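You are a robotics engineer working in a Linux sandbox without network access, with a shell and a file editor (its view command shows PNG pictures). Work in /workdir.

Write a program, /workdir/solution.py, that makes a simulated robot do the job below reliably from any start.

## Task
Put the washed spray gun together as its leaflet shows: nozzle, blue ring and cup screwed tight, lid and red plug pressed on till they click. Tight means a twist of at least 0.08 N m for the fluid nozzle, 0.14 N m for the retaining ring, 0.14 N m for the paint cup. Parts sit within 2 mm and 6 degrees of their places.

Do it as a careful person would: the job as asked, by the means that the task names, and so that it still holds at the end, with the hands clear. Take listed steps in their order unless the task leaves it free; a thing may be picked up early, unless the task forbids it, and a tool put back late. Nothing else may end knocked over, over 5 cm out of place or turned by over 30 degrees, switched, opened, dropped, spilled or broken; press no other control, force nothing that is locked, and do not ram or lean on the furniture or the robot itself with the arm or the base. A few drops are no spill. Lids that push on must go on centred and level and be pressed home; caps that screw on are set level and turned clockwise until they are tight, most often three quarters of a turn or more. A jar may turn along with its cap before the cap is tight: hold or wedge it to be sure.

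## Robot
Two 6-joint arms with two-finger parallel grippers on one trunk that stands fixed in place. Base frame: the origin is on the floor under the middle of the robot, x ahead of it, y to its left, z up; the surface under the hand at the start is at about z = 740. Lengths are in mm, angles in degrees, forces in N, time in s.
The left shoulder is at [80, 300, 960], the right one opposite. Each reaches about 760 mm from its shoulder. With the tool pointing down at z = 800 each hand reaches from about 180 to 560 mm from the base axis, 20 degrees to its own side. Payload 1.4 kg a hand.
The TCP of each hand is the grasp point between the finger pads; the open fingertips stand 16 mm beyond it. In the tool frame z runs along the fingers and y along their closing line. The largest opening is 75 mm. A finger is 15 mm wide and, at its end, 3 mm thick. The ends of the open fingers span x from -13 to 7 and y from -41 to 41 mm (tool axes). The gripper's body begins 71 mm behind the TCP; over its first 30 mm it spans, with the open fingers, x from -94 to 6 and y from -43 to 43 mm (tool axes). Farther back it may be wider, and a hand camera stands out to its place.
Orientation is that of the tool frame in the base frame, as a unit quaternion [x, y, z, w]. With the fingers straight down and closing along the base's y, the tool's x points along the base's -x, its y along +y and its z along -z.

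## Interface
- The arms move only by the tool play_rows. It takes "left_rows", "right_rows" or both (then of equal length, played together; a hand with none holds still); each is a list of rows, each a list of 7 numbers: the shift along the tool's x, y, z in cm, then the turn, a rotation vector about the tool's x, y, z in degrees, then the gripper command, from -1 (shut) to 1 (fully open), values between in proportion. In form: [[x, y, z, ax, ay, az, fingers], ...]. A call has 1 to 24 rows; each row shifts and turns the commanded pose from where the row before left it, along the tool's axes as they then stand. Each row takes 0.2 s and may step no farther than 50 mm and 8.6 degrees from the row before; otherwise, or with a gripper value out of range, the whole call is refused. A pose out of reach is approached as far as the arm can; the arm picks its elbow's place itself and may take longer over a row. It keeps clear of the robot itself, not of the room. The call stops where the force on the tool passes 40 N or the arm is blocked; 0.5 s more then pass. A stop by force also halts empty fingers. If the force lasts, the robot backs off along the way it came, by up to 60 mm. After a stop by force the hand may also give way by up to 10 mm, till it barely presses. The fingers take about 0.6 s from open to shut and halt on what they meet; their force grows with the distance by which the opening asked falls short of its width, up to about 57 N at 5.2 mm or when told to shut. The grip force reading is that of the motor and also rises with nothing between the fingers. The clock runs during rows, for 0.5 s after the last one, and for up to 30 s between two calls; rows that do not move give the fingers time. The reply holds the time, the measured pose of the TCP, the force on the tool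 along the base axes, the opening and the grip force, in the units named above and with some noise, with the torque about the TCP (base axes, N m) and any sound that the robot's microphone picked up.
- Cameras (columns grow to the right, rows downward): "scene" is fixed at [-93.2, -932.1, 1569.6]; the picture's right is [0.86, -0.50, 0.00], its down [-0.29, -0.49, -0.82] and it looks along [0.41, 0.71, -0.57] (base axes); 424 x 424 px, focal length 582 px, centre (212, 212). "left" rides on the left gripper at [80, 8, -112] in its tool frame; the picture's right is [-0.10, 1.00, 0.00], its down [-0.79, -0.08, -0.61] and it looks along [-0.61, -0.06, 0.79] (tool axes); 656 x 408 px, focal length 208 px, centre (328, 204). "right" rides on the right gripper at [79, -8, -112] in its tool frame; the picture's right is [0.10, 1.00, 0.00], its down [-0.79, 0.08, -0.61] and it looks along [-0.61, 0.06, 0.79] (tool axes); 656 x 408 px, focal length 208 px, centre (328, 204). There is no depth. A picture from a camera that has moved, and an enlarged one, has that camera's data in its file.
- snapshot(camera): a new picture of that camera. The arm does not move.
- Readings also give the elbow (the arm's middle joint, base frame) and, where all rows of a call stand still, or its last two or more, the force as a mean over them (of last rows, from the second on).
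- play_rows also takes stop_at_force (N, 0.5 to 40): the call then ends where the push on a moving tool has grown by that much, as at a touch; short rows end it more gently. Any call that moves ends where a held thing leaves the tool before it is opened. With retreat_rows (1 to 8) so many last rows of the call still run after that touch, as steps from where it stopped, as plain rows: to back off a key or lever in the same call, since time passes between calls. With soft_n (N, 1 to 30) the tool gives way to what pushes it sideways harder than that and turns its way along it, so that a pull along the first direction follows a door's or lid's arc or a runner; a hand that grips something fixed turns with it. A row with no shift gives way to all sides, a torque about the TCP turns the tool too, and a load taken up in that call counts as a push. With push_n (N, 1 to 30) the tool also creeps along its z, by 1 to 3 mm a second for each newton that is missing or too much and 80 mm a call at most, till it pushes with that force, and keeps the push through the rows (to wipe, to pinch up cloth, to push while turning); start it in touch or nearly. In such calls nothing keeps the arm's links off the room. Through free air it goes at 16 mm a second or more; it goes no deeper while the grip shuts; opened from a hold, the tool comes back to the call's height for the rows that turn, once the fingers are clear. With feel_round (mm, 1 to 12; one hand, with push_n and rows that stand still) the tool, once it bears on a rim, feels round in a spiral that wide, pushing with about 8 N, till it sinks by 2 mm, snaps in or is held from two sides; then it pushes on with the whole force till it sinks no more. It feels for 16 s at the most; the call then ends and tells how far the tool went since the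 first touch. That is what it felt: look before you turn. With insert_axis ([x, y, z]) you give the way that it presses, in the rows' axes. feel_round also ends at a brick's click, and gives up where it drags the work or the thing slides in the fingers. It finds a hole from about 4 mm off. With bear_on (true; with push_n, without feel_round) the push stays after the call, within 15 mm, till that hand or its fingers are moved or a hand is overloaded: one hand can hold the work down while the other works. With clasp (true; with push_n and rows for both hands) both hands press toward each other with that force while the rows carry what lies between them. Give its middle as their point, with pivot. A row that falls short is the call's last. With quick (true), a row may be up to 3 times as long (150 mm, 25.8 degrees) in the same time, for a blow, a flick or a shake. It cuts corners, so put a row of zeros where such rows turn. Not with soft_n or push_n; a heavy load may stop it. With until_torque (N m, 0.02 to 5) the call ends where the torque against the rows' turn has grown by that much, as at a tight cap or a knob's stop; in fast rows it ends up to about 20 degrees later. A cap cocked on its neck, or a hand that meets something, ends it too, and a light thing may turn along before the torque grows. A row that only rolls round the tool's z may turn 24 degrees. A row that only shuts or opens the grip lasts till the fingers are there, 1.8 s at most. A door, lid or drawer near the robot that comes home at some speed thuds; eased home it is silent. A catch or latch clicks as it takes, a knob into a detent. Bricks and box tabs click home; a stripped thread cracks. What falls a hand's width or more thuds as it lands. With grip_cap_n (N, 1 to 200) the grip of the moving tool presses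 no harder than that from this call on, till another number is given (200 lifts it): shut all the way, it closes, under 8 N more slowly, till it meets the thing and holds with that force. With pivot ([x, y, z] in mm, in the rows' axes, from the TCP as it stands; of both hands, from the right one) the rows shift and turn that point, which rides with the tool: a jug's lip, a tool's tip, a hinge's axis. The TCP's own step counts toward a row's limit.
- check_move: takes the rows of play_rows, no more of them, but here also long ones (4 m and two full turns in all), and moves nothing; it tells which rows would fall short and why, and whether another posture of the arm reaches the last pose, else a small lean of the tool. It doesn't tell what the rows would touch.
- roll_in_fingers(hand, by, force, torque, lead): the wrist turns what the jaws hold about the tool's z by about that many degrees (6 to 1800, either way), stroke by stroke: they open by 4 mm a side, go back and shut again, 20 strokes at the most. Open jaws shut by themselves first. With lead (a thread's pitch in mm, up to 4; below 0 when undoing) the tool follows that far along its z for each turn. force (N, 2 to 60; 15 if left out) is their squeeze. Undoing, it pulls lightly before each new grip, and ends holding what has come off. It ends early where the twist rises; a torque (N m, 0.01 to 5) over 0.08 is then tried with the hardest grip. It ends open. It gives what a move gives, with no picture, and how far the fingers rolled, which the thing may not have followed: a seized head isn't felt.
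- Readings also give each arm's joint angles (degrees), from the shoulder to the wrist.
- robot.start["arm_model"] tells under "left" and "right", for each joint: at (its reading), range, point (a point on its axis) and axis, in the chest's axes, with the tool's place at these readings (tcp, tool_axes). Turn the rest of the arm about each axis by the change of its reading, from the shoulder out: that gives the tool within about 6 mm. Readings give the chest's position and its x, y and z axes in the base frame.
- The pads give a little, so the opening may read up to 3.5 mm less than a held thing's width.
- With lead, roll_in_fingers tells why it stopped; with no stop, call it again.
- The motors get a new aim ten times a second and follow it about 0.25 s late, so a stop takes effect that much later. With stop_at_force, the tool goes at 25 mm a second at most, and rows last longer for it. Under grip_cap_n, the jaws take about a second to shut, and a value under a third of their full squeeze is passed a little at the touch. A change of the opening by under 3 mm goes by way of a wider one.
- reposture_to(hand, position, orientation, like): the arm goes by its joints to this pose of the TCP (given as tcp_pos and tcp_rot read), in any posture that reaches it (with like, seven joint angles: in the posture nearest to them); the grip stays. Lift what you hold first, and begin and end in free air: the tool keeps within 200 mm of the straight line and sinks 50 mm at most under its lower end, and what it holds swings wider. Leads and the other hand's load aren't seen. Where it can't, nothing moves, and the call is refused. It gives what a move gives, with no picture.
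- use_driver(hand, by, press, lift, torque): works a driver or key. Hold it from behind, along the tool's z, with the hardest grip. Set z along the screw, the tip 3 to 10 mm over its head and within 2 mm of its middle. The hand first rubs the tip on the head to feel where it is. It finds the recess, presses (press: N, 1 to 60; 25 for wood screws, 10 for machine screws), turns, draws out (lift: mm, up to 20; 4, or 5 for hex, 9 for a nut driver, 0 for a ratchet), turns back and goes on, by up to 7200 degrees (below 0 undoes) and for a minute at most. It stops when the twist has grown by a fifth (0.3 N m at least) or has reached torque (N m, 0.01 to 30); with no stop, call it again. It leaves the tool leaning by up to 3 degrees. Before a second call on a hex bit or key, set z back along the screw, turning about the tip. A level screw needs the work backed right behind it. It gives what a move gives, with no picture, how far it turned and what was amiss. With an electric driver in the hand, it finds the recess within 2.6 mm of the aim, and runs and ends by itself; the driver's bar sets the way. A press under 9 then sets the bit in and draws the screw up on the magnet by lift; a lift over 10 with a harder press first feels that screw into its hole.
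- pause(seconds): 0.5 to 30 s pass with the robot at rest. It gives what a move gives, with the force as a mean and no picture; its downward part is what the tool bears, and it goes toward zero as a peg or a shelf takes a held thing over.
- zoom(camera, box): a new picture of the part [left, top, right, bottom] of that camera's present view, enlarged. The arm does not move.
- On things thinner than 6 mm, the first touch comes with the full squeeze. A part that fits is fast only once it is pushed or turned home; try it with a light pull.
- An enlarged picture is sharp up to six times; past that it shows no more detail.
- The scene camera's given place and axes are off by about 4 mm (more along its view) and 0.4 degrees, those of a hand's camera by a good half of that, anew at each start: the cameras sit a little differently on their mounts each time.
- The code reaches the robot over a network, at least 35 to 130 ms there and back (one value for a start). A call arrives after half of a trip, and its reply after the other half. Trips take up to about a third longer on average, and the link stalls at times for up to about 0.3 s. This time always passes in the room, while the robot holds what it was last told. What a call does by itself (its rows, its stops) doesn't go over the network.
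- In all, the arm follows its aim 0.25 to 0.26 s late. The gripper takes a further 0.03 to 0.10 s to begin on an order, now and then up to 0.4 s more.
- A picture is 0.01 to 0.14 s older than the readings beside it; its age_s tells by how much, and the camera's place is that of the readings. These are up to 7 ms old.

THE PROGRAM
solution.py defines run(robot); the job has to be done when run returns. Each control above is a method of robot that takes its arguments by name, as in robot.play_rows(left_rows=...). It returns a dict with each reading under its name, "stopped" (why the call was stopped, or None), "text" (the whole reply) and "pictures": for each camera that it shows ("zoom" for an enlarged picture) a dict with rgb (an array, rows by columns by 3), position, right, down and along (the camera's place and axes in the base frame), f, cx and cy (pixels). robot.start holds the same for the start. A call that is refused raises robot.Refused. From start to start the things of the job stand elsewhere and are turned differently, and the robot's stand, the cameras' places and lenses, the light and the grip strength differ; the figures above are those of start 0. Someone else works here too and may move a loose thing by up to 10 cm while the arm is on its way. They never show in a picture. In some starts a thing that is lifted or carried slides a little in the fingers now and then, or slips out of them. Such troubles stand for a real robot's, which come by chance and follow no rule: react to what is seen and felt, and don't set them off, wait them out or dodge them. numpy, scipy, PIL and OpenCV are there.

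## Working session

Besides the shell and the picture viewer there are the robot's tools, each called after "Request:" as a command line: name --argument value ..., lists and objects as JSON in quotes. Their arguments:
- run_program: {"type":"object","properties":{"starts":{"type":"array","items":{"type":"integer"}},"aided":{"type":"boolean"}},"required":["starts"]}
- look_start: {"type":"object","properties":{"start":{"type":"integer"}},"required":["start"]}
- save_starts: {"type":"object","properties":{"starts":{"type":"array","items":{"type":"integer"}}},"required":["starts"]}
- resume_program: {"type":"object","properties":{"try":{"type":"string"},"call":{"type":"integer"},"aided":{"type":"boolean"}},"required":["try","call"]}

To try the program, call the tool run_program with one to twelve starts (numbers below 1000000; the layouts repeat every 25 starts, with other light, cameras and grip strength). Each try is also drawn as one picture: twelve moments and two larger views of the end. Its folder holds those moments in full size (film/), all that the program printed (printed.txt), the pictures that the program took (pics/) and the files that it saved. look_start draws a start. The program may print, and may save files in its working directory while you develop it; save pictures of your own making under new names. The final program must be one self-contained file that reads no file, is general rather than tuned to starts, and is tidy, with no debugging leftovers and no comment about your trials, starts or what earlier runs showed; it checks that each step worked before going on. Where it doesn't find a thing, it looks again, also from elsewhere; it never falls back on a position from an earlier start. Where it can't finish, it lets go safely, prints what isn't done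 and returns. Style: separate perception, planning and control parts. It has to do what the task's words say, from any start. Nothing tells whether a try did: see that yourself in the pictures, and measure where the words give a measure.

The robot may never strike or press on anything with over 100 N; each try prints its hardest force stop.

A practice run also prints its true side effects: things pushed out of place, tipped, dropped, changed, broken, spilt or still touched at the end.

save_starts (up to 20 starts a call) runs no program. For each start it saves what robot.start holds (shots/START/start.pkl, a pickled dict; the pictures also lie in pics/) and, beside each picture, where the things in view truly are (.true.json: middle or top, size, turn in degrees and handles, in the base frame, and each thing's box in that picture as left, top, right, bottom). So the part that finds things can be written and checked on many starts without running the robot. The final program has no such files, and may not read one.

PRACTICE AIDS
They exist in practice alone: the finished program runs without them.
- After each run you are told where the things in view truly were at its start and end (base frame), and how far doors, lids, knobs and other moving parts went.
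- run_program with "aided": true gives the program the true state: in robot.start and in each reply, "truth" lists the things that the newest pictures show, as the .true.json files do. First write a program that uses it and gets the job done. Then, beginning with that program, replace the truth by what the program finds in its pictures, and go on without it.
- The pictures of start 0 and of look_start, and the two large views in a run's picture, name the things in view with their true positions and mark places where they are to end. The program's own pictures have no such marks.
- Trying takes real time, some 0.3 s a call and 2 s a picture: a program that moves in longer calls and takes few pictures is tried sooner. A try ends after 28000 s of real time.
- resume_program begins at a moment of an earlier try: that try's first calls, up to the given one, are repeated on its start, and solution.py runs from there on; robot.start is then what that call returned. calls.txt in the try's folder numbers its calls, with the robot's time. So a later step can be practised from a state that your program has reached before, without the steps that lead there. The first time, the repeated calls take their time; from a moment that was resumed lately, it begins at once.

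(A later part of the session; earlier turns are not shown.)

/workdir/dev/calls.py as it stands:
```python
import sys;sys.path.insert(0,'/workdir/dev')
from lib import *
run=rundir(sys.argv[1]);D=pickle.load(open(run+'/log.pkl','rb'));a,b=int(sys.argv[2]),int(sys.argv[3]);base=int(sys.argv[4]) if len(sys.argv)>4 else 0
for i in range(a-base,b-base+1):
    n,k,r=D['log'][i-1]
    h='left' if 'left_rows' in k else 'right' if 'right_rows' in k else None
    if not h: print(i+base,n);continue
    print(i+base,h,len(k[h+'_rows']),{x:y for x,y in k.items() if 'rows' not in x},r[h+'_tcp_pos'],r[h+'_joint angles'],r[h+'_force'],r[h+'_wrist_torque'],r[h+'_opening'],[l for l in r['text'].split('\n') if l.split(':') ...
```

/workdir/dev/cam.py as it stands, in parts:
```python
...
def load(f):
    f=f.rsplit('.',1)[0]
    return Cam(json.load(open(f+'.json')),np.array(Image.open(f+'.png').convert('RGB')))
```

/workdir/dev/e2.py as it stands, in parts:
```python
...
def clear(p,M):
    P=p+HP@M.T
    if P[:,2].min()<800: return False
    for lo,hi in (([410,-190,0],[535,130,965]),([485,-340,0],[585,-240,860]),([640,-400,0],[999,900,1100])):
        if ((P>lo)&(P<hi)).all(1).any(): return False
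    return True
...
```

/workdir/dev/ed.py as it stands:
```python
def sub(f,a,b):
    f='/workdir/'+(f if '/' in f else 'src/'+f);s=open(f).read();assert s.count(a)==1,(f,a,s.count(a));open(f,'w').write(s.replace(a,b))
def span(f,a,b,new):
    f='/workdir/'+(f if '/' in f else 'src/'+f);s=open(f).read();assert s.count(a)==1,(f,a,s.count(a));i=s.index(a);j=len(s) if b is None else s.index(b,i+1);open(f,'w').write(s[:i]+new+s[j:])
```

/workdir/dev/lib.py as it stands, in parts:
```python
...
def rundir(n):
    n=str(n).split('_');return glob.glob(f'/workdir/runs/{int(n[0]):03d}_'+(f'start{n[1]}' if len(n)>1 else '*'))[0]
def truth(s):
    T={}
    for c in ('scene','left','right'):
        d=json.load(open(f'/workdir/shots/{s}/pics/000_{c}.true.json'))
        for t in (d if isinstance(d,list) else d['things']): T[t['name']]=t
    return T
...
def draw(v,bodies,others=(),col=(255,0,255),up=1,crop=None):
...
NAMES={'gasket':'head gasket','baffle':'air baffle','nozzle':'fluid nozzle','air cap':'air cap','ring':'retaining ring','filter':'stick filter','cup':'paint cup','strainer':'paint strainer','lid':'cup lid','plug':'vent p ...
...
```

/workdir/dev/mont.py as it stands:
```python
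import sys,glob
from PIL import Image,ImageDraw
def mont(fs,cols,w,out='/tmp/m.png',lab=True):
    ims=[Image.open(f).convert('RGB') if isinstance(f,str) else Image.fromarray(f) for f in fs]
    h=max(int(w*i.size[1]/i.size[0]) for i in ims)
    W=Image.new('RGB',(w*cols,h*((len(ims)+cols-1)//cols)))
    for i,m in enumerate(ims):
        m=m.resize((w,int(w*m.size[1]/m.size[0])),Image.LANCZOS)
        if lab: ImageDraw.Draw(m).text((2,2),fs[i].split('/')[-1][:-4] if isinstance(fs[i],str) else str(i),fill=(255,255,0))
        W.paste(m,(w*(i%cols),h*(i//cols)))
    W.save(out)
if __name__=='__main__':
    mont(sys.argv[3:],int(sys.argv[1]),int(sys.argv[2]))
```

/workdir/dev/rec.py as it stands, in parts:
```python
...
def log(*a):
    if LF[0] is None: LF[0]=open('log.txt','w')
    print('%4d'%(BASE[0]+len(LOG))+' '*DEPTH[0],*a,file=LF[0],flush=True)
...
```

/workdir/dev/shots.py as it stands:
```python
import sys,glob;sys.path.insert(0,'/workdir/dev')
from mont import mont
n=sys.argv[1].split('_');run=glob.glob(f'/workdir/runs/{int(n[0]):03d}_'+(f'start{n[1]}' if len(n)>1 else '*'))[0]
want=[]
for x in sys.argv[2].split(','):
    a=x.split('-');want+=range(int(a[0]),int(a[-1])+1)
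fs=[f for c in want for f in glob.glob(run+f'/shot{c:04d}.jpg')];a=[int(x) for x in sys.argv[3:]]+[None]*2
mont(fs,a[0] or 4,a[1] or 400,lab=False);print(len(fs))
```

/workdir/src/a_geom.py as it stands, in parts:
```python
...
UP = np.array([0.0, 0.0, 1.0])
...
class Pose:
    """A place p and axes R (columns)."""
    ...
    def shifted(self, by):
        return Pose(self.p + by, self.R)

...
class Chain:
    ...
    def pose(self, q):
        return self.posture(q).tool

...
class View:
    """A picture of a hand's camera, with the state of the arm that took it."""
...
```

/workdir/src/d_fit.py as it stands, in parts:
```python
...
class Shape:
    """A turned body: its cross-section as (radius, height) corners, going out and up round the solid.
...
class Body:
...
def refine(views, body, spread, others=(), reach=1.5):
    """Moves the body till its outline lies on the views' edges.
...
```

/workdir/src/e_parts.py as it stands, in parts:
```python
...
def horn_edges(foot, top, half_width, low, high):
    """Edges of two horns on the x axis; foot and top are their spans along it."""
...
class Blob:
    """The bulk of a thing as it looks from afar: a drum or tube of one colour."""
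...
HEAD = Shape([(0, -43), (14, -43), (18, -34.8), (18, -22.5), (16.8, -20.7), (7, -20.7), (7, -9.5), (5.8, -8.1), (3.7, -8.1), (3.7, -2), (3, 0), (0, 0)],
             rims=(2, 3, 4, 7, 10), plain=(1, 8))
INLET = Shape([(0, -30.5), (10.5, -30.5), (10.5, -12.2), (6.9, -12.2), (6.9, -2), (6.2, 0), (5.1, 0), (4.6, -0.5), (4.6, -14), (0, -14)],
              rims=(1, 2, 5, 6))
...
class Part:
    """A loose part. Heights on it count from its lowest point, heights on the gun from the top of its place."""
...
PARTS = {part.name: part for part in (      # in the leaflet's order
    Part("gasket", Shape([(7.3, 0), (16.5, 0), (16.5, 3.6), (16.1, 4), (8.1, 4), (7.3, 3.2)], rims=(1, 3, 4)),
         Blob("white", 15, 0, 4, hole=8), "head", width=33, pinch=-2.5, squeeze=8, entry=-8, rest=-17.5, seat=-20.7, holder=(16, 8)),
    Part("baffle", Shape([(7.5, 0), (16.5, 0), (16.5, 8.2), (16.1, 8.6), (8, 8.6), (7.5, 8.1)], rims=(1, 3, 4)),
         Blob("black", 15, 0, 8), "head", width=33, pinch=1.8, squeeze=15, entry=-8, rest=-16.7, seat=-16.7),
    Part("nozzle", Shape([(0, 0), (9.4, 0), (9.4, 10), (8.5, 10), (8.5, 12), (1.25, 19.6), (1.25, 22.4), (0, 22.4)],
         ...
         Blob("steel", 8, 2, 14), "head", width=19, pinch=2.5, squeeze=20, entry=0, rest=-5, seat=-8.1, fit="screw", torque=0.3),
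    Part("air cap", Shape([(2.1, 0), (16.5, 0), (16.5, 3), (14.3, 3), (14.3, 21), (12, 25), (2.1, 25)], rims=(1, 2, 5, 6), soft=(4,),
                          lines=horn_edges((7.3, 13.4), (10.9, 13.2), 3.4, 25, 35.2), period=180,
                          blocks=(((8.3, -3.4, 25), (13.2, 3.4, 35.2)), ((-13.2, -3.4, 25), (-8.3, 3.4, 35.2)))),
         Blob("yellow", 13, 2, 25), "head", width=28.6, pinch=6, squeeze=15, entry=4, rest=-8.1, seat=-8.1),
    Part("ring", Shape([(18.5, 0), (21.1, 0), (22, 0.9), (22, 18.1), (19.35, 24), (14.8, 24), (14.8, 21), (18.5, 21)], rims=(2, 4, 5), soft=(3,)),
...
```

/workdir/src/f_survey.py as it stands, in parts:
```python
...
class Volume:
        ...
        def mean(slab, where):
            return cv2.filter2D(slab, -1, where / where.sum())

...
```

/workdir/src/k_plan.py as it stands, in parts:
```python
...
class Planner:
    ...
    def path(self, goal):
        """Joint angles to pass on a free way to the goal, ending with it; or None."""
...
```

```bash
cd /workdir && grep -v '^    [a-z~^]\|^     *[~^]' runs/034_start11/log.txt | awk '$1>=176 || /File/' | cut -c1-170 | grep -v aim_camera | head -70; python3 dev/calls.py 34_11 186 192 | cut -c1-250
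```

```text
 178   spot_part: air cap left guess [519.85  94.7  734.94] -> [-0.49  1.4  -1.35] y125 s0.51 n429 c0.79 TRUE 529 95 740 y-55 t0
 179   spot_part: nozzle left guess [427.46  89.37 734.94] -> [-0.05  1.05  0.31] y29 s0.79 n356 c0.72 TRUE 437 90 740 y-121 t0
 179  choose_grasp: True left Grasp(take -31 lean 35 open 31.0 lift [ 0.   0.  44.9] put -41 span [-81.45  -1.45])
 179  pick
 182   spot_part: nozzle left guess [427.41  90.42 735.25] -> [ 0.18  0.38 -0.39] y30 s0.79 n369 c0.77 TRUE 437 90 740 y-121 t0
 187   spot_part: nozzle left guess [427.59  90.8  734.87] -> [-0.01 -0.39 -0.29] y30 s0.77 n362 c0.77 TRUE 437 90 740 y-121 t0
 188   take: op18.2 F[-0.4 -0.7 -0.2]
 190   EVENT slip ['TRUE 430 75 733 y55 t124']
 190      >> stopped in row 6 (left hand): the held thing left the tool
 190   !! pick the part slipped out of the fingers
 190  !! TROUBLE nozzle the part slipped out of the fingers
 191 == mark nozzle call 191 t 315.7 cpu 98
 191 MOUNT nozzle 1
 191  survey 1
 243   find_parts _
 245    spot_part: ring left guess [628.09 199.71 734.94] -> [-1.1   0.37  0.81] y-0 s0.61 n415 c0.85 TRUE 637 198 740 y-86 t0
 247    spot_part: air cap left guess [519.15  97.81 734.94] -> [ 1.23 -2.93 -0.36] y127 s0.52 n424 c0.81 TRUE 529 95 740 y-55 t0
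 248    spot_part: nozzle left guess [427.49  78.11 734.94] -> [-4.38  1.43 -0.62] y37 s0.44 n345 c0.62 TRUE 430 75 733 y55 t124
 251    spot_part: strainer right guess [ 351.89 -141.43  734.94] -> [-0.49 -1.05 -1.46] y-0 s0.76 n471 c0.87 TRUE 357 -142 740 y-118 t0
 253    spot_part: plug right guess [ 614.   -222.67  740.94] -> [ 0.43 -0.53 -0.96] y-0 s0.74 n150 c0.92 TRUE 620 -225 746 y-90 t0
 253    spot_part: plug right guess [ 614.   -222.67  734.94] -> [ 2.58 -0.98  2.8 ] y0 s0.78 n234 c0.92 TRUE 620 -225 746 y-90 t0
 255    spot_part: filter right guess [ 529.27 -233.01  745.94] -> [ 0.44 -0.22 -0.3 ] y-0 s0.75 n113 c0.88 TRUE 535 -235 751 y-90 t0
 255    spot_part: filter right guess [ 529.27 -233.01  734.94] -> NONE (Fit(filter[ 535.38 -232.49  736.12] y0.0 t0.0 s0.38 n190) c0.88) TRUE 535 -235 751 y-90 t0
 257    spot_part: lid right guess [ 319.66 -274.05  734.94] -> [-2.4   4.   -1.26] y0 s0.81 n541 c0.89 TRUE 322 -270 740 y-96 t0
 259    spot_part: cup right guess [ 544.25 -287.49  742.94] -> [-13.74  -0.91  -1.7 ] y0 s0.71 n482 c0.70 TRUE 535 -290 748 y-90 t0
 259    spot_part: cup right guess [ 544.25 -287.49  734.94] -> [-7.34 -1.24  1.7 ] y-0 s0.44 n524 c0.72 TRUE 535 -290 748 y-90 t0
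 259   find_parts: clutter [ 513 -445  570   72   30] [447 142  49  49   8] [486 370  31  67  18] [582 451 246  54  30] [492 301  25  55  18] [ 536 -270  136   82   22] [
 260  choose_grasp: True left Grasp(take -23 lean 40 open 31.0 lift [ 0.   0.  44.9] put -41 span [-91.45   8.55])
 260  pick
 263   spot_part: nozzle left guess [423.11  79.54 734.32] -> [ 2.36 -2.14  0.16] y35 s0.45 n356 c0.80 TRUE 430 75 733 y55 t124
 267   spot_part: nozzle left guess [425.48  77.39 734.48] -> [-1.37 -0.33  1.37] y85 s0.44 n359 c0.80 TRUE 430 75 733 y55 t124
 267 Traceback (most recent call last):
  File "solution.py", line 2440, in run
  File "solution.py", line 2301, in run
    Job(robot).carry_out()
  File "solution.py", line 2224, in carry_out
  File "solution.py", line 2235, in keep_trying
  File "solution.py", line 2429, in mount
  File "solution.py", line 2247, in mount
  File "solution.py", line 2267, in fetch
  File "solution.py", line 2388, in w
  File "solution.py", line 1973, in pick
  File "solution.py", line 2388, in w
  File "solution.py", line 1628, in settle
  File "solution.py", line 1591, in follow
  File "solution.py", line 1536, in play
  File "solution.py", line 2315, in g
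Refused: row 1 steps farther than a row can; nothing moved
 267 END cpu 109 ['gasket', 'baffle']
186 left 1 {} [432.2, 88.3, 762.3] [28.3, 33.6, 0.0, 121.7, -11.2, 86.6, -0.4] [-2.8, 2.1, 1.3] [0.0, 0.0, -0.03] 31.4 []
187 zoom
188 left 2 {'grip_cap_n': 20} [433.4, 89.1, 762.5] [28.1, 33.6, 0.0, 121.9, -11.7, 86.5, -0.5] [-0.4, -0.7, -0.2] [-0.02, -0.03, 0.01] 18.2 []
189 left 5 {'stop_at_force': 15.0} [435.4, 89.5, 778.4] [28.0, 31.0, 0.0, 120.9, -8.1, 86.4, -0.6] [0.3, 0.5, -3.1] [-0.05, -0.09, 0.0] 18.2 []
190 left 6 {} [434.9, 88.4, 824.9] [28.1, 23.7, 0.0, 118.7, 1.1, 86.4, -0.6] [-0.7, 0.9, -1.0] [-0.01, 0.01, 0.01] 0.0 []
191 left 12 {} [312.3, 338.2, 1008.1] [-11.1, -22.3, 0.0, 118.7, 52.9, 85.1, -4.4] [2.0, 0.1, 1.1] [0.01, -0.01, 0.06] 0.0 []
192 left 2 {'grip_cap_n': 200} [311.0, 337.9, 1007.1] [-11.0, -22.6, 0.0, 119.0, 52.8, 85.1, -4.6] [-0.5, -0.4, 0.1] [0.03, -0.03, -0.01] 74.9 []
```

```bash
cd /workdir && awk '$1>=284 && $1<=335' runs/034_start5/log.txt | grep 'relate\|aim_c' | cut -c1-170; python3 dev/shots.py 34_5 293-300 3 530
```

```text
 285   relate: air cap [-6.05  3.76 37.32] tilt [3.75 0.2 ] line -8.6 moved [-4.57  2.95  1.1 ] s0.46 n575 TRUE 469 -56 959 y-86 t1
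 294    relate: air cap [0.05 0.83 8.59] tilt [-0.02 -0.06] line 0.1 moved [-0.54  0.38  0.24] s0.41 n530 TRUE 474 -59 929 y-95 t3
 295    aim_camera: right True heading 10 dist 331
 297    relate: air cap [0.18 0.58 8.47] tilt [0.16 0.77] line -1.7 moved [-0.4   0.12  0.25] s0.40 n537 TRUE 474 -59 929 y-95 t3
 298    aim_camera: right True heading 40 dist 330
 300    relate: air cap [0.07 1.04 8.44] tilt [-0.86 -1.47] line 6.5 moved [-0.5   0.57  0.36] s0.41 n476 TRUE 474 -59 929 y-95 t3
 304   aim_camera: right True heading 20 dist 330
 306   relate: air cap [-0.05  0.78 36.28] tilt [1.4  0.23] line -3.0 moved [-0.21 -0.03  0.12] s0.42 n519 TRUE 474 -59 957 y-95 t3
 307   aim_camera: right True heading 10 dist 329
 309   relate: air cap [-0.02  0.57 36.58] tilt [1.16 0.46] line -2.1 moved [-0.2  -0.21  0.14] s0.41 n537 TRUE 474 -59 957 y-95 t3
 310   aim_camera: right True heading 40 dist 331
 312   relate: air cap [ 0.13  0.43 36.83] tilt [ 0.33 -0.05] line 0.3 moved [-0.06 -0.22  0.01] s0.41 n503 TRUE 474 -60 958 y-95 t3
 315   aim_camera: right True heading 21 dist 331
 317   relate: air cap [-0.89  0.19 36.53] tilt [1.4  0.63] line -2.8 moved [-0.48  0.02  0.21] s0.43 n519 TRUE 473 -60 957 y-95 t3
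 324    relate: air cap [-0.52  0.18  6.35] tilt [-2.25 -0.61] line 3.6 moved [ 0.3   0.11 -0.09] s0.43 n492 TRUE 473 -60 926 y-98 t4
 332    relate: air cap [0.07 0.19 5.98] tilt [-0.28 -0.73] line 4.8 moved [ 0.54 -0.54 -0.03] s0.44 n517 TRUE 474 -60 927 y-94 t2
6
```

View /tmp/m.png

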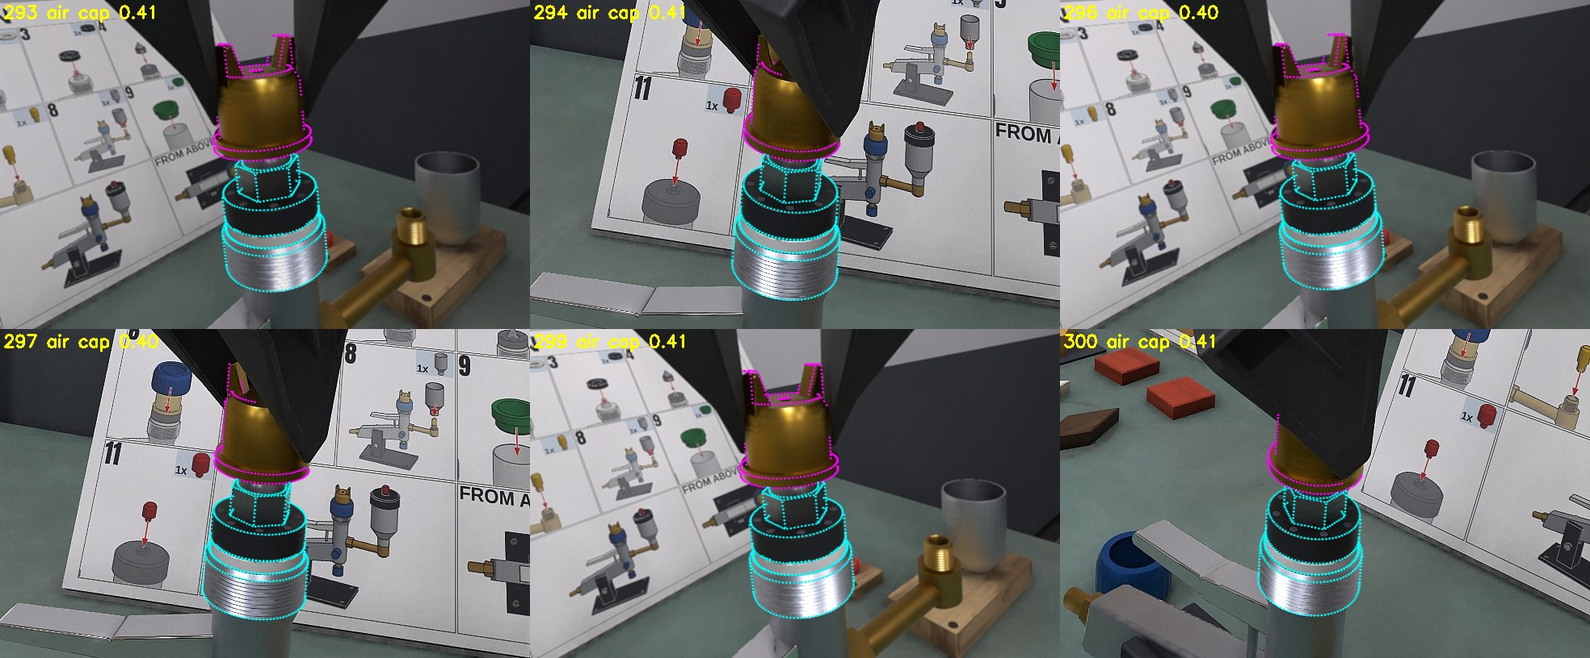

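```bash
cd /workdir && cat > dev/cases.py <<'E'
import sys;sys.path.insert(0,'/workdir/dev')
from lib import *
import lib
def SHAPES(): return {**{n:p.shape for n,p in PARTS.items()},'head':HEAD,'inlet':INLET}
def unplain(o):
    if isinstance(o,tuple) and o and isinstance(o[0],str):
        if o[0]=='S': return SHAPES()[o[1]] if o[1] else Shape(o[2],rims=())
        if o[0]=='O': c=getattr(lib,o[1]);x=c.__new__(c);vars(x).update(unplain(o[2]));return x
    if isinstance(o,dict): return {k:unplain(v) for k,v in o.items()}
    if isinstance(o,list): return [unplain(v) for v in o]
    return o
def getview(run,D,call,_c={}):
    if run not in _c:
        fs=[f for f in sorted(glob.glob(run+'/pics/*.png'),key=lambda f:int(os.path.basename(f).split('_')[0])) if not os.path.basename(f).startswith('000_')]
        _c[run]=dict(zip([d['call'] for d in D['views']],zip(D['views'],fs[len(fs)-len(D['views']):])))
    d,f=_c[run][call]
    v=View(np.array(Image.open(f).convert('RGB')),d['f'],d['centre'],d['hand'],d['q'],d['slack'],d['opening'],Pose(*d['tool']),Pose(*d['camera']));v.call=call
    if d['foreign']: v.foreign=(Pose(*d['foreign'][:2]),d['foreign'][2])
    return v
def cases(runs,name=None):
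    for r in runs:
        run=rundir(r);D=pickle.load(open(run+'/log.pkl','rb'))
        for c in D['cases']:
            n=c['out'][2]['shape'][1]
            if name in(None,n):
                c=unplain(c);c['name']=n;c['run']=r;c['views']=[getview(run,D,k) for k in c['calls']];yield c
E
cat > /tmp/a.py <<'E'
import sys;sys.path.insert(0,'/workdir/dev')
from cases import *
C=list(cases(['33_0','34_5','34_9'],'air cap'));print([(c['run'],c['calls'][0]) for c in C])
ims=[]
for c in [C[3],C[-1]]+[c for c in C if c['run']=='34_9'][1:2]:
    for v in c['views']:
        ims.append(cv2.resize(draw(v,[c['out']],c['others'],up=3,crop=24),(520,520),interpolation=cv2.INTER_AREA)[::-1,::-1])
Image.fromarray(np.vstack([np.hstack(ims[0::2]),np.hstack(ims[1::2])])).save('/tmp/m.png')
E
python3 /tmp/a.py
```

```text
[('33_0', 632), ('33_0', 638), ('33_0', 649), ('33_0', 654), ('33_0', 656), ('33_0', 663), ('33_0', 676), ('33_0', 727), ('33_0', 791), ('34_5', 281), ('34_5', 284), ('34_5', 293), ('34_5', 296), ('34_5', 299), ('34_5', 305), ('34_5', 308), ('34_5', 311), ('34_5', 316), ('34_5', 323), ('34_5', 331), ('34_5', 340), ('34_5', 345), ('34_5', 347), ('34_5', 400), ('34_5', 466), ('34_9', 305), ('34_9', 311), ('34_9', 320), ('34_9', 324), ('34_9', 326), ('34_9', 384), ('34_9', 452)]
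```

View /tmp/m.png

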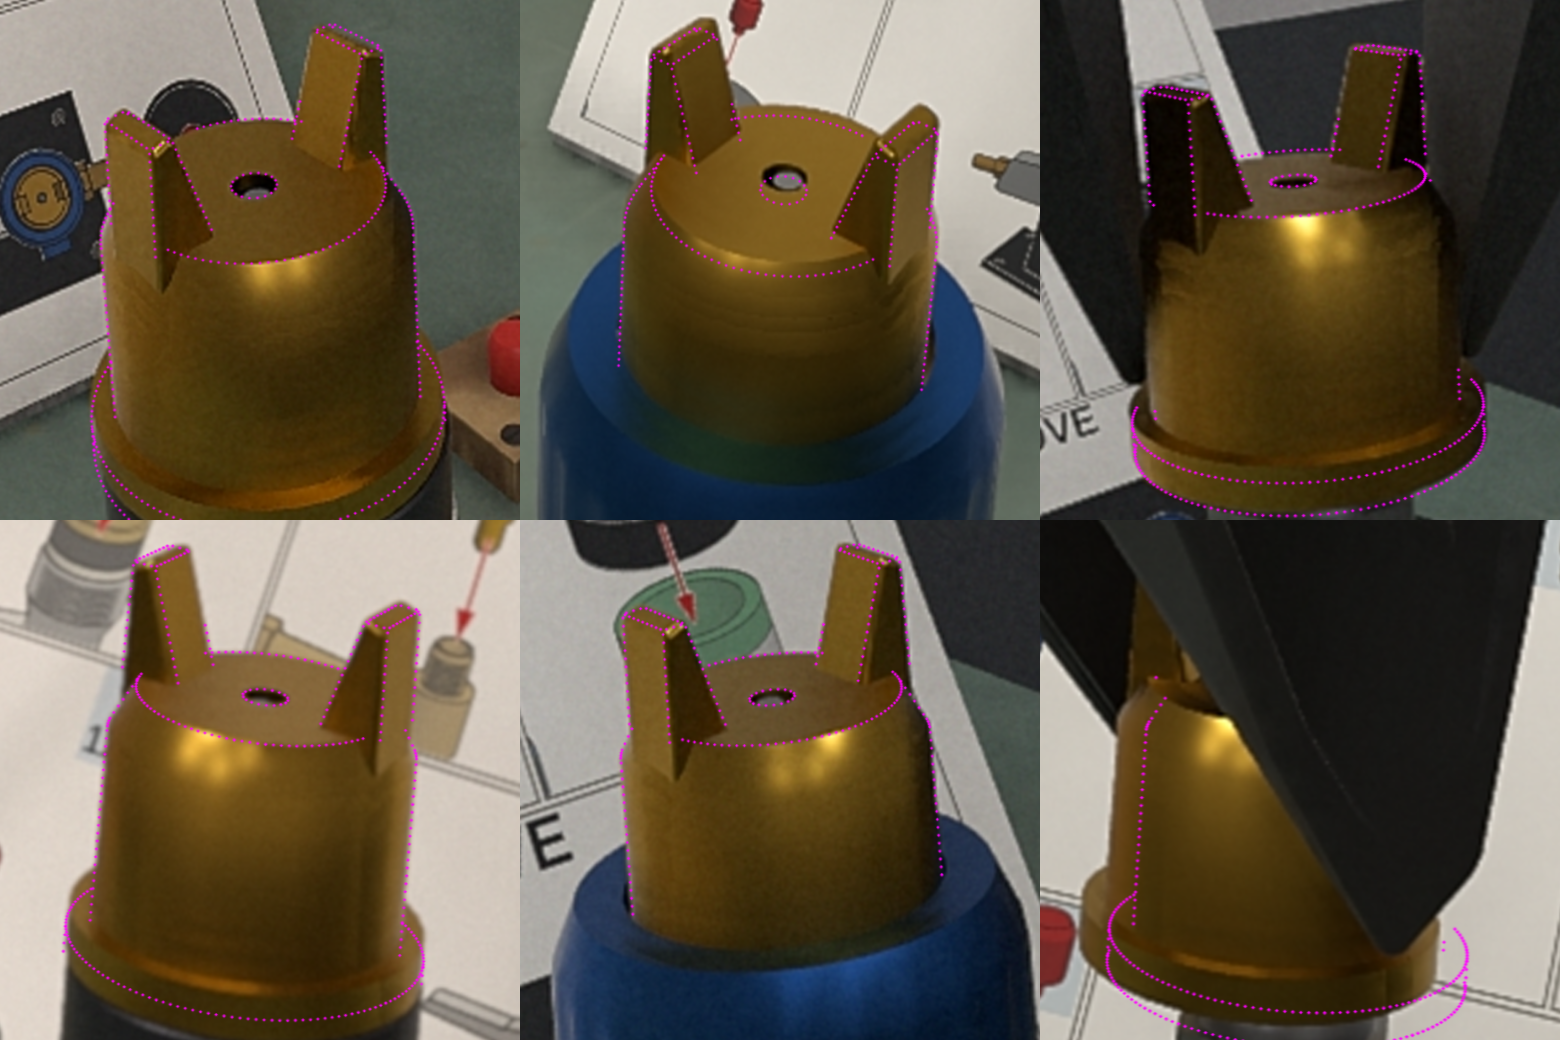

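```bash
cd /workdir && awk '$1>=300 && $1<=327' runs/034_start9/log.txt | cut -c1-150; python3 dev/shots.py 34_9 305,306,311,312 2 700
```

```text
 301  pick: None [ -75.59  118.68 -112.94] tilt [ 0.24 -0.2 ] line 20.7 F[-0.1  0.  -2.6] T0.02 op28.1 TRUE 398 62 809 y-110 t0
 301  bring
 304   aim_camera: right True heading 21 dist 331
 305   anchor: left [-0.29 -0.04 -0.26] span 5.8 s0.63 n605
 306   anchor: right [-0.    0.56  0.43] span 6.0 s0.65 n652
 306   relate: air cap [ 1.08  1.05 34.46] tilt [-0.29 -0.04] line 2.3 moved [ 0.94 -0.92  0.19] s0.46 n508 TRUE 473 -56 958 y-90 t0
 308  bring: None [ 0.14 -0.05 21.09] tilt [-0.06  0.03] line -0.1 F[-4.8  3.1 -2.8] T0.07 op28.1 TRUE 472 -57 944 y-87 t0
 308  set_on
 308   line_up 7
 311    anchor: left [0.04 0.05 0.01] span 2.5 s0.58 n536
 312    relate: air cap [0.13 0.13 6.51] tilt [-0.64  0.38] line -1.2 moved [-0.46  0.54  0.28] s0.42 n516 TRUE 472 -58 929 y-87 t0
 312   line_up: None [0.13 0.13 6.51] tilt [-0.64  0.38] line -1.2 F[-5.6  4.4 -2.3] T0.01 op28.1 TRUE 472 -58 929 y-87 t0
 319   lower: -7.23 [ 2.09 -1.75 -7.35] tilt [-0.39  0.53] line -0.4 F[-0.6  1.8  0.7] T0.02 op28.1 TRUE 475 -59 915 y-88 t0
 320   anchor: left [0.69 0.52 0.48] span 2.2 s0.62 n439
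 321   relate: air cap [ 1.66 -0.82 -7.26] tilt [0.2  0.24] line -0.4 moved [-0.93  0.62  0.07] s0.43 n512 TRUE 475 -59 915 y-88 t0
 321  set_on: None [ 1.66 -0.82 -7.26] tilt [0.2  0.24] line -0.4 F[-0.6  1.8  0.7] T0.02 op28.1 TRUE 475 -59 915 y-88 t0
 323  let_go: None  F[ 1.  -2.   0.1] T0.04 op41.0 TRUE 474 -60 913 y-89 t0
 323  is_seated
 323   aim_camera: right True heading 21 dist 333
 324   anchor: left [-1.04 -0.67 -0.47] span 2.9 s0.69 n358
 325   relate: air cap [ 0.16 -0.33 -9.06] tilt [-1.05 -0.09] line -0.5 moved [ 0.16 -0.33 -0.96] s0.53 n724 TRUE 474 -60 913 y-89 t0
 325  is_seated: True  F[ 1.  -2.   0.1] T0.04 op41.0 TRUE 474 -60 913 y-89 t0
 325  is_seated
 325   aim_camera: right True heading 21 dist 333
 327   relate: air cap [ 0.09 -0.4  -9.01] tilt [-0.97 -0.07] line -0.5 moved [ 0.09 -0.4  -0.91] s0.52 n735 TRUE 474 -60 913 y-89 t0
 327  is_seated: True  F[ 1.  -2.   0.1] T0.04 op41.0 TRUE 474 -60 913 y-89 t0
 327 == mark ring call 327 t None cpu 116
 327 MOUNT ring 0
 327  all_in_place [552.81  90.86 735.58]
4
```

View /tmp/m.png

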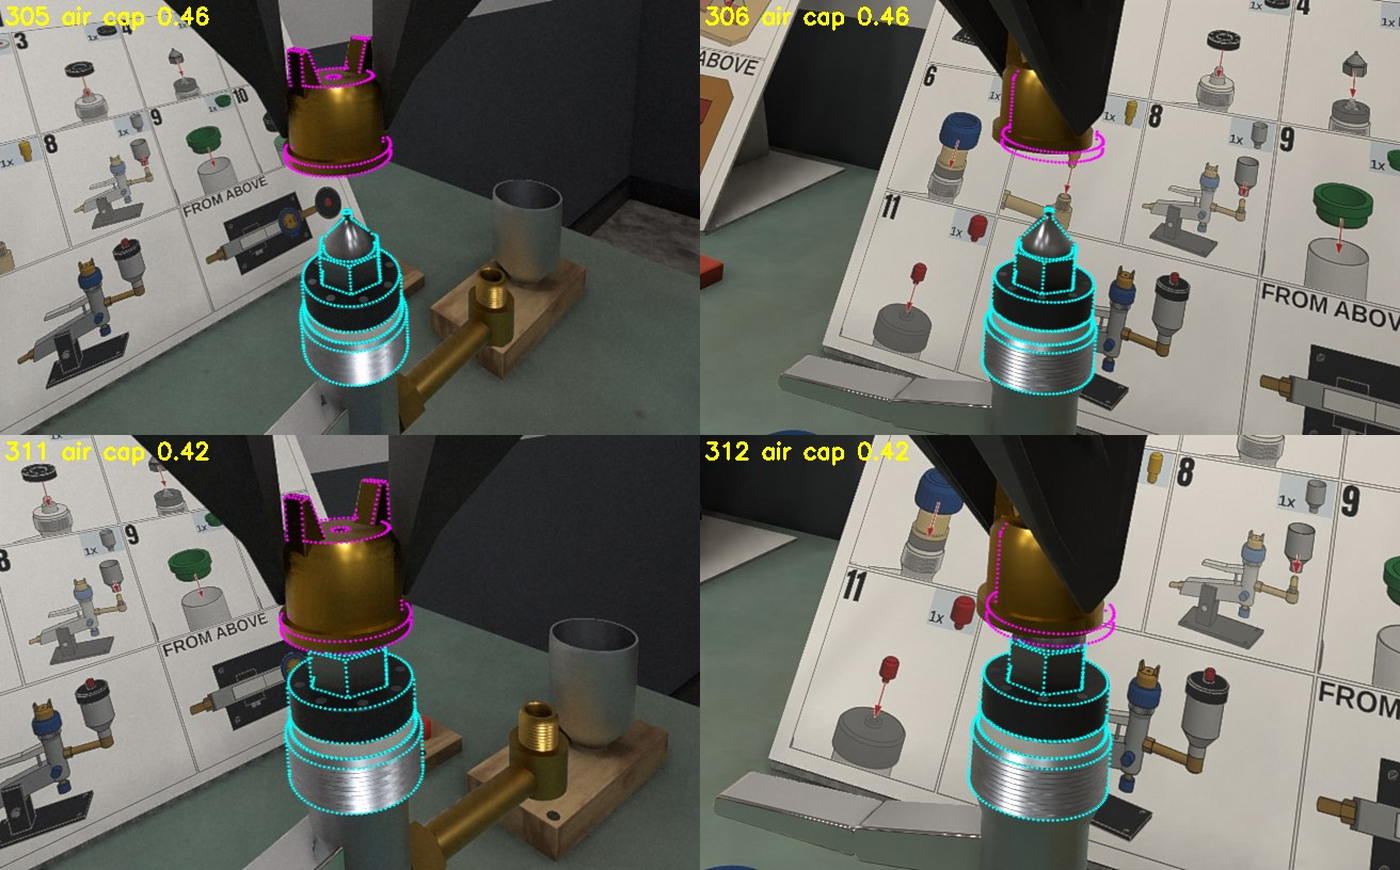

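```bash
cd /workdir && python3 - <<'E'
import sys;sys.path.insert(0,'dev')
from lib import *
T=truth(0)
for n,m in NAMES.items(): print(n,{k:v for k,v in T[m].items() if k not in('name','box')})
E
cat > /tmp/opt.py <<'E'
import sys;sys.path.insert(0,'/workdir/dev')
from cases import *
import lib
C=list(cases(['33_0','33_1','34_5','34_9'],'air cap'))
C=[c for c in C if not (c['run']=='34_9' and c['calls'][0]<322)][::2]
_t=lib.toned;cache={}
lib.toned=lambda v,b:cache.setdefault((id(v),round(b,1)),None) if cache.get((id(v),round(b,1))) is not None else cache.__setitem__((id(v),round(b,1)),_t(v,b)) or cache[(id(v),round(b,1))]
P=dict(rf=16.4,hf=2.8,r=14.2,hs=20.2,rt=12,ht=24.2,hole=2.1,a0=7.3,a1=13.4,b0=10.9,b1=13.2,w=3.4,top=34.4)
def shape(p):
    g=type('g',(),p)
    return Shape([(g.hole,0),(g.rf,0),(g.rf,g.hf),(g.r,g.hf),(g.r,g.hs),(g.rt,g.ht),(g.hole,g.ht)],rims=(1,2,5,6),soft=(4,),lines=horn_edges((g.a0,g.a1),(g.b0,g.b1),g.w,g.ht,g.top),period=180,blocks=(((8.3,-g.w,g.ht),(g.b1,g.w,g.top)),((-g.b1,-g.w,g.ht),(-8.3,g.w,g.top))))
for c in C: c['pose']=c['out'].pose.shifted(.8*UP)
def score(p,keep=False):
    s=shape(p);F=[refine(c['views'],Body(s,c['pose']),[2,2,2,3,3,5],c['others'],reach=.8) for c in C]
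    if keep:
        for c,f in zip(C,F): c['pose']=f.body.pose
        print(np.array([f.support for f in F]),np.array([c['pose'].p[2]-c['others'][-1].pose.p[2] for c in C]),flush=True)
    return np.mean([f.support for f in F])
print(len(C));best=score(P,True)
for d in (.4,.2):
    for k in P:
        for s in (1,-1):
            moved=False
            while True:
                q={**P,k:round(P[k]+s*d,2)};v=score(q)
                if v<best+.001: break
                P,best,moved=q,v,True
            if moved: break
    best=score(P,True);print(best,P,flush=True)
E
time python3 /tmp/opt.py
```

```text
gasket {'centre': [455.0, 142.0, 758.0], 'size': [33.0, 33.0, 4.0], 'yaw': -90.0, 'tilt': 0, 'foot_top_z': [756.0, 760.0]}
baffle {'centre': [368.0, 195.0, 744.0], 'size': [33.0, 33.0, 9.0], 'yaw': -90.0, 'tilt': 0, 'foot_top_z': [740.0, 749.0]}
nozzle {'centre': [651.0, 167.0, 751.0], 'size': [19.0, 22.0, 22.0], 'yaw': -76.0, 'tilt': 0, 'foot_top_z': [740.0, 762.0]}
air cap {'centre': [609.0, 91.0, 757.0], 'size': [33.0, 33.0, 35.0], 'yaw': -103.0, 'tilt': 0, 'foot_top_z': [740.0, 775.0]}
ring {'centre': [553.0, 162.0, 752.0], 'size': [44.0, 44.0, 24.0], 'yaw': -94.0, 'tilt': 0, 'foot_top_z': [740.0, 764.0]}
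filter {'centre': [535.0, -235.0, 765.0], 'size': [12.0, 12.0, 28.0], 'yaw': -90.0, 'tilt': 0, 'foot_top_z': [751.0, 779.0]}
cup {'centre': [535.0, -290.0, 790.0], 'size': [50.0, 50.0, 85.0], 'yaw': -90.0, 'tilt': 0, 'foot_top_z': [748.0, 833.0]}
strainer {'centre': [372.0, -153.0, 750.0], 'size': [50.0, 50.0, 21.0], 'yaw': -53.0, 'tilt': 0, 'foot_top_z': [740.0, 761.0]}
lid {'centre': [330.0, -319.0, 751.0], 'size': [57.0, 57.0, 22.0], 'yaw': -71.0, 'tilt': 0, 'foot_top_z': [740.0, 762.0]}
plug {'centre': [620.0, -225.0, 755.0], 'size': [14.0, 14.0, 18.0], 'yaw': -90.0, 'tilt': 0, 'foot_top_z': [746.0, 764.0]}
19
[0.45 0.52 0.57 0.53 0.6  0.4  0.6  0.66 0.68 0.42 0.39 0.42 0.39 0.43 0.5  0.58 0.53 0.51 0.51] [34.51 -6.75 -8.12 -8.   -8.23  7.28 -8.41 -8.25 -8.14 38.19  9.29 36.98 37.55  7.25 -7.75 -8.14 -8.37 -8.09 -8.51]
[0.7  0.66 0.6  0.57 0.55 0.35 0.65 0.64 0.68 0.62 0.62 0.62 0.62 0.56 0.58 0.6  0.53 0.53 0.53] [33.43 -6.57 -7.97 -7.8  -7.86  6.96 -8.22 -7.88 -7.79 38.11  9.06 36.84 37.5   6.86 -7.71 -7.93 -8.01 -7.99 -8.15]
0.5896483063697815 {'rf': 16.4, 'hf': 4.0, 'r': 14.2, 'hs': 20.2, 'rt': 12, 'ht': 23.8, 'hole': 2.1, 'a0': 7.3, 'a1': 13.4, 'b0': 10.9, 'b1': 13.2, 'w': 3.4, 'top': 34.4}
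[0.63 0.6  0.57 0.55 0.59 0.59 0.67 0.66 0.68 0.62 0.63 0.62 0.61 0.59 0.59 0.63 0.54 0.58 0.55] [33.4  -6.59 -7.93 -7.76 -8.03  6.05 -8.2  -8.06 -7.96 38.    9.09 36.91 37.55  7.05 -7.55 -7.95 -8.18 -7.94 -8.34]
0.6058968242846037 {'rf': 16.6, 'hf': 4.0, 'r': 14.4, 'hs': 20.2, 'rt': 11.8, 'ht': 24.0, 'hole': 2.1, 'a0': 7.5, 'a1': 13.4, 'b0': 10.9, 'b1': 13.2, 'w': 3.4, 'top': 34.2}
real	2m21.138s
user	2m21.044s
sys	0m0.264s
```

```bash
cd /workdir && cat > /tmp/e.py <<'E'
import sys;sys.path.insert(0,'/workdir/dev')
from ed import *
span('e_parts.py','    Part("air cap"','         Blob("yellow", 13','''    Part("air cap", Shape([(2.1, 0), (16.5, 0), (16.5, 4), (14.4, 4), (14.4, 20.2), (11.8, 24), (2.1, 24)], rims=(1, 2, 5, 6), soft=(4,),
                          lines=horn_edges((7.5, 13.4), (10.9, 13.2), 3.4, 24, 34.3), period=180,
                          blocks=(((8.3, -3.4, 24), (13.2, 3.4, 34.3)), ((-13.2, -3.4, 24), (-8.3, 3.4, 34.3)))),
''')
E
python3 /tmp/e.py; cat > dev/optshape.py <<'E'
import sys;sys.path.insert(0,'/workdir/dev')
from cases import *
import lib
_t=lib.toned;cache={}
def toned(v,b):
    k=(id(v),round(b,1))
    if k not in cache: cache[k]=_t(v,b)
    return cache[k]
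lib.toned=toned
for name in sys.argv[2:]:
    C=list(cases(sys.argv[1].split(','),name));C=C[::max(1,len(C)//10)];cache.clear()
    S=PARTS[name].shape;P=S.profile.copy()
    for c in C: c['pose']=c['out'].pose
    def score(p,keep=False):
        s=replace(S,profile=p);F=[refine(c['views'],Body(s,c['pose']),[2,2,2,3,3,5],c['others'],reach=.8) for c in C]
        if keep:
            for c,f in zip(C,F): c['pose']=f.body.pose
            print('  ',np.array([f.support for f in F]),np.array([c['pose'].p[2]-c['others'][-1].pose.p[2] for c in C]),flush=True)
        return np.mean([f.support for f in F])
    print(name,len(C),S.rims);best=score(P,True);print('  ',round(best,3),P.tolist())
    groups=[(ax,P[:,ax]==v) for ax in (0,1) for v in np.unique(P[:,ax]) if v>0]
    for d in (.8,.3):
        for ax,m in groups:
            for s in (1,-1):
                moved=False
                while True:
                    q=P.copy();q[m,ax]=np.round(q[m,ax]+s*d,2);v=score(q)
                    if v<best+.003: break
                    P,best,moved=q,v,True
                if moved: break
        best=score(P,d<.5)
    print('  ',round(best,3),P.tolist(),flush=True)
E
(python3 dev/optshape.py 33_0,33_1,34_5,34_9 gasket baffle nozzle ring filter > /tmp/o1.txt &  python3 dev/optshape.py 33_0,34_5,34_9 cup strainer lid plug > /tmp/o2.txt; wait); cat /tmp/o1.txt /tmp/o2.txt
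```

```text
gasket 11 (1, 3, 4)
   [0.82 0.87 0.75 0.87 0.86 0.71 0.91 0.68 0.77 0.79 0.78] [ 24.16 -17.15  23.01 -16.63  21.86  -4.33 -17.06  21.98  -5.83 -11.89 -20.71]
   0.801 [[7.3, 0.0], [16.5, 0.0], [16.5, 3.6], [16.1, 4.0], [8.1, 4.0], [7.3, 3.2]]
   [0.82 0.84 0.76 0.93 0.85 0.7  0.9  0.71 0.85 0.88 0.85] [ 24.33 -17.03  23.16 -16.43  22.08  -4.28 -16.92  22.07  -5.63 -11.69 -20.48]
   0.826 [[7.3, 0.0], [16.5, 0.0], [16.5, 3.6], [16.4, 3.7], [8.1, 3.7], [7.3, 3.2]]
baffle 18 (1, 3, 4)
   [0.72 0.76 0.76 0.7  0.67 0.7  0.65 0.78 0.74 0.85 0.75 0.71 0.65 0.8  0.79 0.83 0.79 0.79] [ 24.1   -4.87 -14.78 -16.3   23.48  -6.71 -15.27 -16.51  21.3   -4.29 -16.57 -16.41  20.21  -4.94 -13.79 -10.59 -16.43 -16.44]
   0.747 [[7.5, 0.0], [16.5, 0.0], [16.5, 8.2], [16.1, 8.6], [8.0, 8.6], [7.5, 8.1]]
   [0.72 0.76 0.76 0.7  0.67 0.7  0.65 0.78 0.74 0.85 0.76 0.72 0.65 0.8  0.8  0.83 0.78 0.79] [ 24.1   -4.87 -14.78 -16.3   23.47  -6.71 -15.27 -16.51  21.3   -4.29 -16.57 -16.41  20.21  -4.94 -13.79 -10.59 -16.43 -16.44]
   0.747 [[7.5, 0.0], [16.5, 0.0], [16.5, 8.2], [16.1, 8.6], [8.0, 8.6], [7.5, 8.1]]
nozzle 11 (3, 6)
   [0.71 0.76 0.68 0.69 0.81 0.71 0.77 0.69 0.57 0.82 0.66] [17.37  2.98 -4.79 22.86 -4.99 -7.63  2.48 -4.85 20.3  -4.93 -7.65]
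   0.715 [[0.0, 0.0], [9.4, 0.0], [9.4, 10.0], [8.5, 10.0], [8.5, 12.0], [1.25, 19.6], [1.25, 22.4], [0.0, 22.4]]
   [0.73 0.78 0.74 0.75 0.85 0.76 0.74 0.72 0.6  0.81 0.69] [17.26  2.96 -4.77 22.89 -5.02 -7.63  2.4  -4.85 20.31 -4.98 -7.68]
   0.742 [[0.0, 0.0], [10.2, 0.0], [10.2, 10.0], [8.5, 10.0], [8.5, 12.0], [1.25, 20.4], [1.25, 22.4], [0.0, 22.4]]
ring 10 (2, 4, 5)
   [0.61 0.65 0.55 0.73 0.61 0.56 0.49 0.55 0.67 0.56] [ 50.14 -20.79 -24.01   7.3  -20.32   9.2  -20.33 -24.    10.05 -20.24]
   0.599 [[18.5, 0.0], [21.1, 0.0], [22.0, 0.9], [22.0, 18.1], [19.35, 24.0], [14.8, 24.0], [14.8, 21.0], [18.5, 21.0]]
   [0.63 0.66 0.57 0.74 0.62 0.62 0.58 0.58 0.72 0.63] [ 50.18 -20.8  -23.98   7.32 -20.28   9.22 -20.42 -24.01  10.04 -20.25]
   0.634 [[18.5, 0.0], [21.1, 0.0], [22.0, 3.3], [22.0, 18.1], [19.35, 24.0], [14.8, 24.0], [14.8, 21.0], [18.5, 21.0]]
filter 12 (4, 6)
   [0.56 0.58 0.67 0.68 0.66 0.65 0.62 0.74 0.68 0.71 0.66 0.7 ] [ 23.59   2.6  -11.22 -11.29  22.62   3.59 -10.69 -11.12  22.59   2.78  -9.58 -10.79]
   0.659 [[0.0, 0.0], [2.9, 0.0], [4.25, 2.0], [4.25, 10.7], [6.0, 10.7], [6.0, 26.0], [4.5, 28.0], [0.0, 28.0]]
   [0.62 0.71 0.73 0.68 0.73 0.76 0.74 0.66 0.66 0.81 0.8  0.68] [ 23.4    2.46 -11.   -11.15  22.52   3.45 -10.4  -11.    22.53   2.64  -9.89 -10.8 ]
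   0.715 [[0.0, 0.0], [2.9, 0.0], [4.25, 2.5], [4.25, 11.0], [6.0, 11.0], [6.0, 26.0], [4.2, 28.0], [0.0, 28.0]]
cup 18 (1, 4, 5)
   [0.59 0.54 0.58 0.54 0.6  0.62 0.81 0.71 0.68 0.7  0.62 0.6  0.72 0.7  0.7  0.68 0.66 0.58] [ 39.03   3.31   2.81  -9.26  -8.88 -12.82  39.66   3.4    2.96  -7.87  -8.84 -12.58  39.29   2.99   2.94  -7.27  -8.64 -12.63]
   0.645 [[9.0, 0.0], [11.0, 0.0], [11.0, 14.0], [25.0, 32.0], [25.0, 85.0], [23.7, 85.0], [23.7, 32.0], [9.0, 14.0]]
   [0.65 0.62 0.6  0.59 0.69 0.7  0.81 0.72 0.67 0.7  0.65 0.64 0.75 0.75 0.75 0.72 0.66 0.57] [ 39.06   3.6    2.81  -9.01  -8.86 -12.86  39.66   3.41   2.9   -7.81  -8.91 -11.97  39.29   2.99   3.    -7.26  -8.83 -12.91]
   0.678 [[9.0, 0.0], [11.0, 0.0], [11.0, 14.3], [25.0, 32.3], [25.0, 85.0], [23.2, 85.0], [23.2, 32.3], [9.0, 14.3]]
strainer 13 (2, 4, 5, 6)
   [0.66 0.67 0.71 0.8  0.73 0.73 0.72 0.79 0.81 0.73 0.57 0.72 0.68] [95.87 76.56 61.83 60.5  94.41 75.83 76.34 60.46 60.56 95.42 75.05 60.57 60.62]
   0.718 [[0.0, 0.0], [20.0, 0.0], [21.5, 2.0], [21.5, 12.0], [25.0, 12.0], [25.0, 21.0], [18.9, 21.0], [18.9, 2.0], [0.0, 2.0]]
   [0.65 0.7  0.71 0.8  0.73 0.75 0.74 0.78 0.81 0.71 0.59 0.72 0.68] [95.87 76.57 61.83 60.49 94.42 75.84 76.35 60.46 60.56 95.43 75.06 60.57 60.62]
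   0.722 [[0.0, 0.0], [20.0, 0.0], [21.5, 1.7], [21.5, 12.0], [25.0, 12.0], [25.0, 21.0], [18.9, 21.0], [18.9, 1.7], [0.0, 1.7]]
lid 15 (1, 2, 3, 4, 5, 6)
   [0.68 0.68 0.7  0.68 0.8  0.78 0.79 0.64 0.64 0.76 0.75 0.73 0.65 0.66 0.68] [104.34  85.57  67.62  66.5  104.4   84.36  83.85  84.7   84.93  67.97  66.72 103.51  85.46  67.77  66.59]
   0.709 [[25.5, 0.0], [28.5, 0.0], [28.5, 15.9], [26.0, 18.5], [7.0, 18.5], [7.0, 22.0], [3.9, 22.0], [3.0, 21.0], [3.0, 15.0], [25.5, 15.0]]
   [0.69 0.7  0.71 0.69 0.82 0.8  0.79 0.65 0.66 0.79 0.75 0.74 0.65 0.66 0.69] [104.36  85.59  67.63  66.51 104.41  84.37  83.86  84.73  84.94  68.    66.72 103.5   85.45  67.71  66.6 ]
   0.719 [[25.5, 0.0], [28.5, 0.0], [28.5, 15.9], [26.0, 18.5], [6.7, 18.5], [6.7, 22.0], [3.6, 22.0], [3.0, 21.0], [3.0, 15.0], [25.5, 15.0]]
plug 14 (4, 6)
   [0.54 0.62 0.59 0.66 0.61 0.7  0.67 0.69 0.64 0.62 0.64 0.68 0.63 0.63] [110.78  91.3   91.6   82.21  82.36 111.98  90.7   82.28  82.26 109.09  91.34  91.65  82.63  82.66]
   0.637 [[0.0, 0.0], [1.8, 0.0], [3.05, 1.5], [3.05, 6.0], [7.0, 6.0], [7.0, 16.3], [5.5, 18.0], [0.0, 18.0]]
   [0.57 0.61 0.65 0.66 0.6  0.71 0.73 0.75 0.56 0.67 0.73 0.73 0.67 0.61] [110.58  91.08  91.42  82.01  82.2  111.98  90.58  82.24  82.15 109.22  91.3   91.58  82.42  82.44]
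   0.66 [[0.0, 0.0], [1.8, 0.0], [2.75, 1.5], [2.75, 6.0], [6.7, 6.0], [6.7, 17.1], [5.5, 18.3], [0.0, 18.3]]
```

```bash
cd /workdir && cat > dev/zoomcase.py <<'E'
import sys;sys.path.insert(0,'/workdir/dev')
from cases import *
C=list(cases(sys.argv[1].split(','),sys.argv[2]));print([(c['run'],c['calls'][0]) for c in C])
ims=[]
for c in [C[int(i)] for i in sys.argv[3].split(',')]:
    for v in c['views']:
        ims.append(cv2.resize(draw(v,[c['out']],c['others'],up=3,crop=c['out'].shape.reach+2),(480,480),interpolation=cv2.INTER_AREA)[::-1,::-1])
Image.fromarray(np.vstack([np.hstack(ims[0::2]),np.hstack(ims[1::2])])).save('/tmp/m.png')
E
python3 dev/zoomcase.py 33_0,34_9 ring 0,3,4
```

```text
[('33_0', 698), ('33_0', 704), ('33_0', 720), ('33_0', 734), ('33_0', 788), ('34_9', 347), ('34_9', 361), ('34_9', 377), ('34_9', 391), ('34_9', 449)]
```

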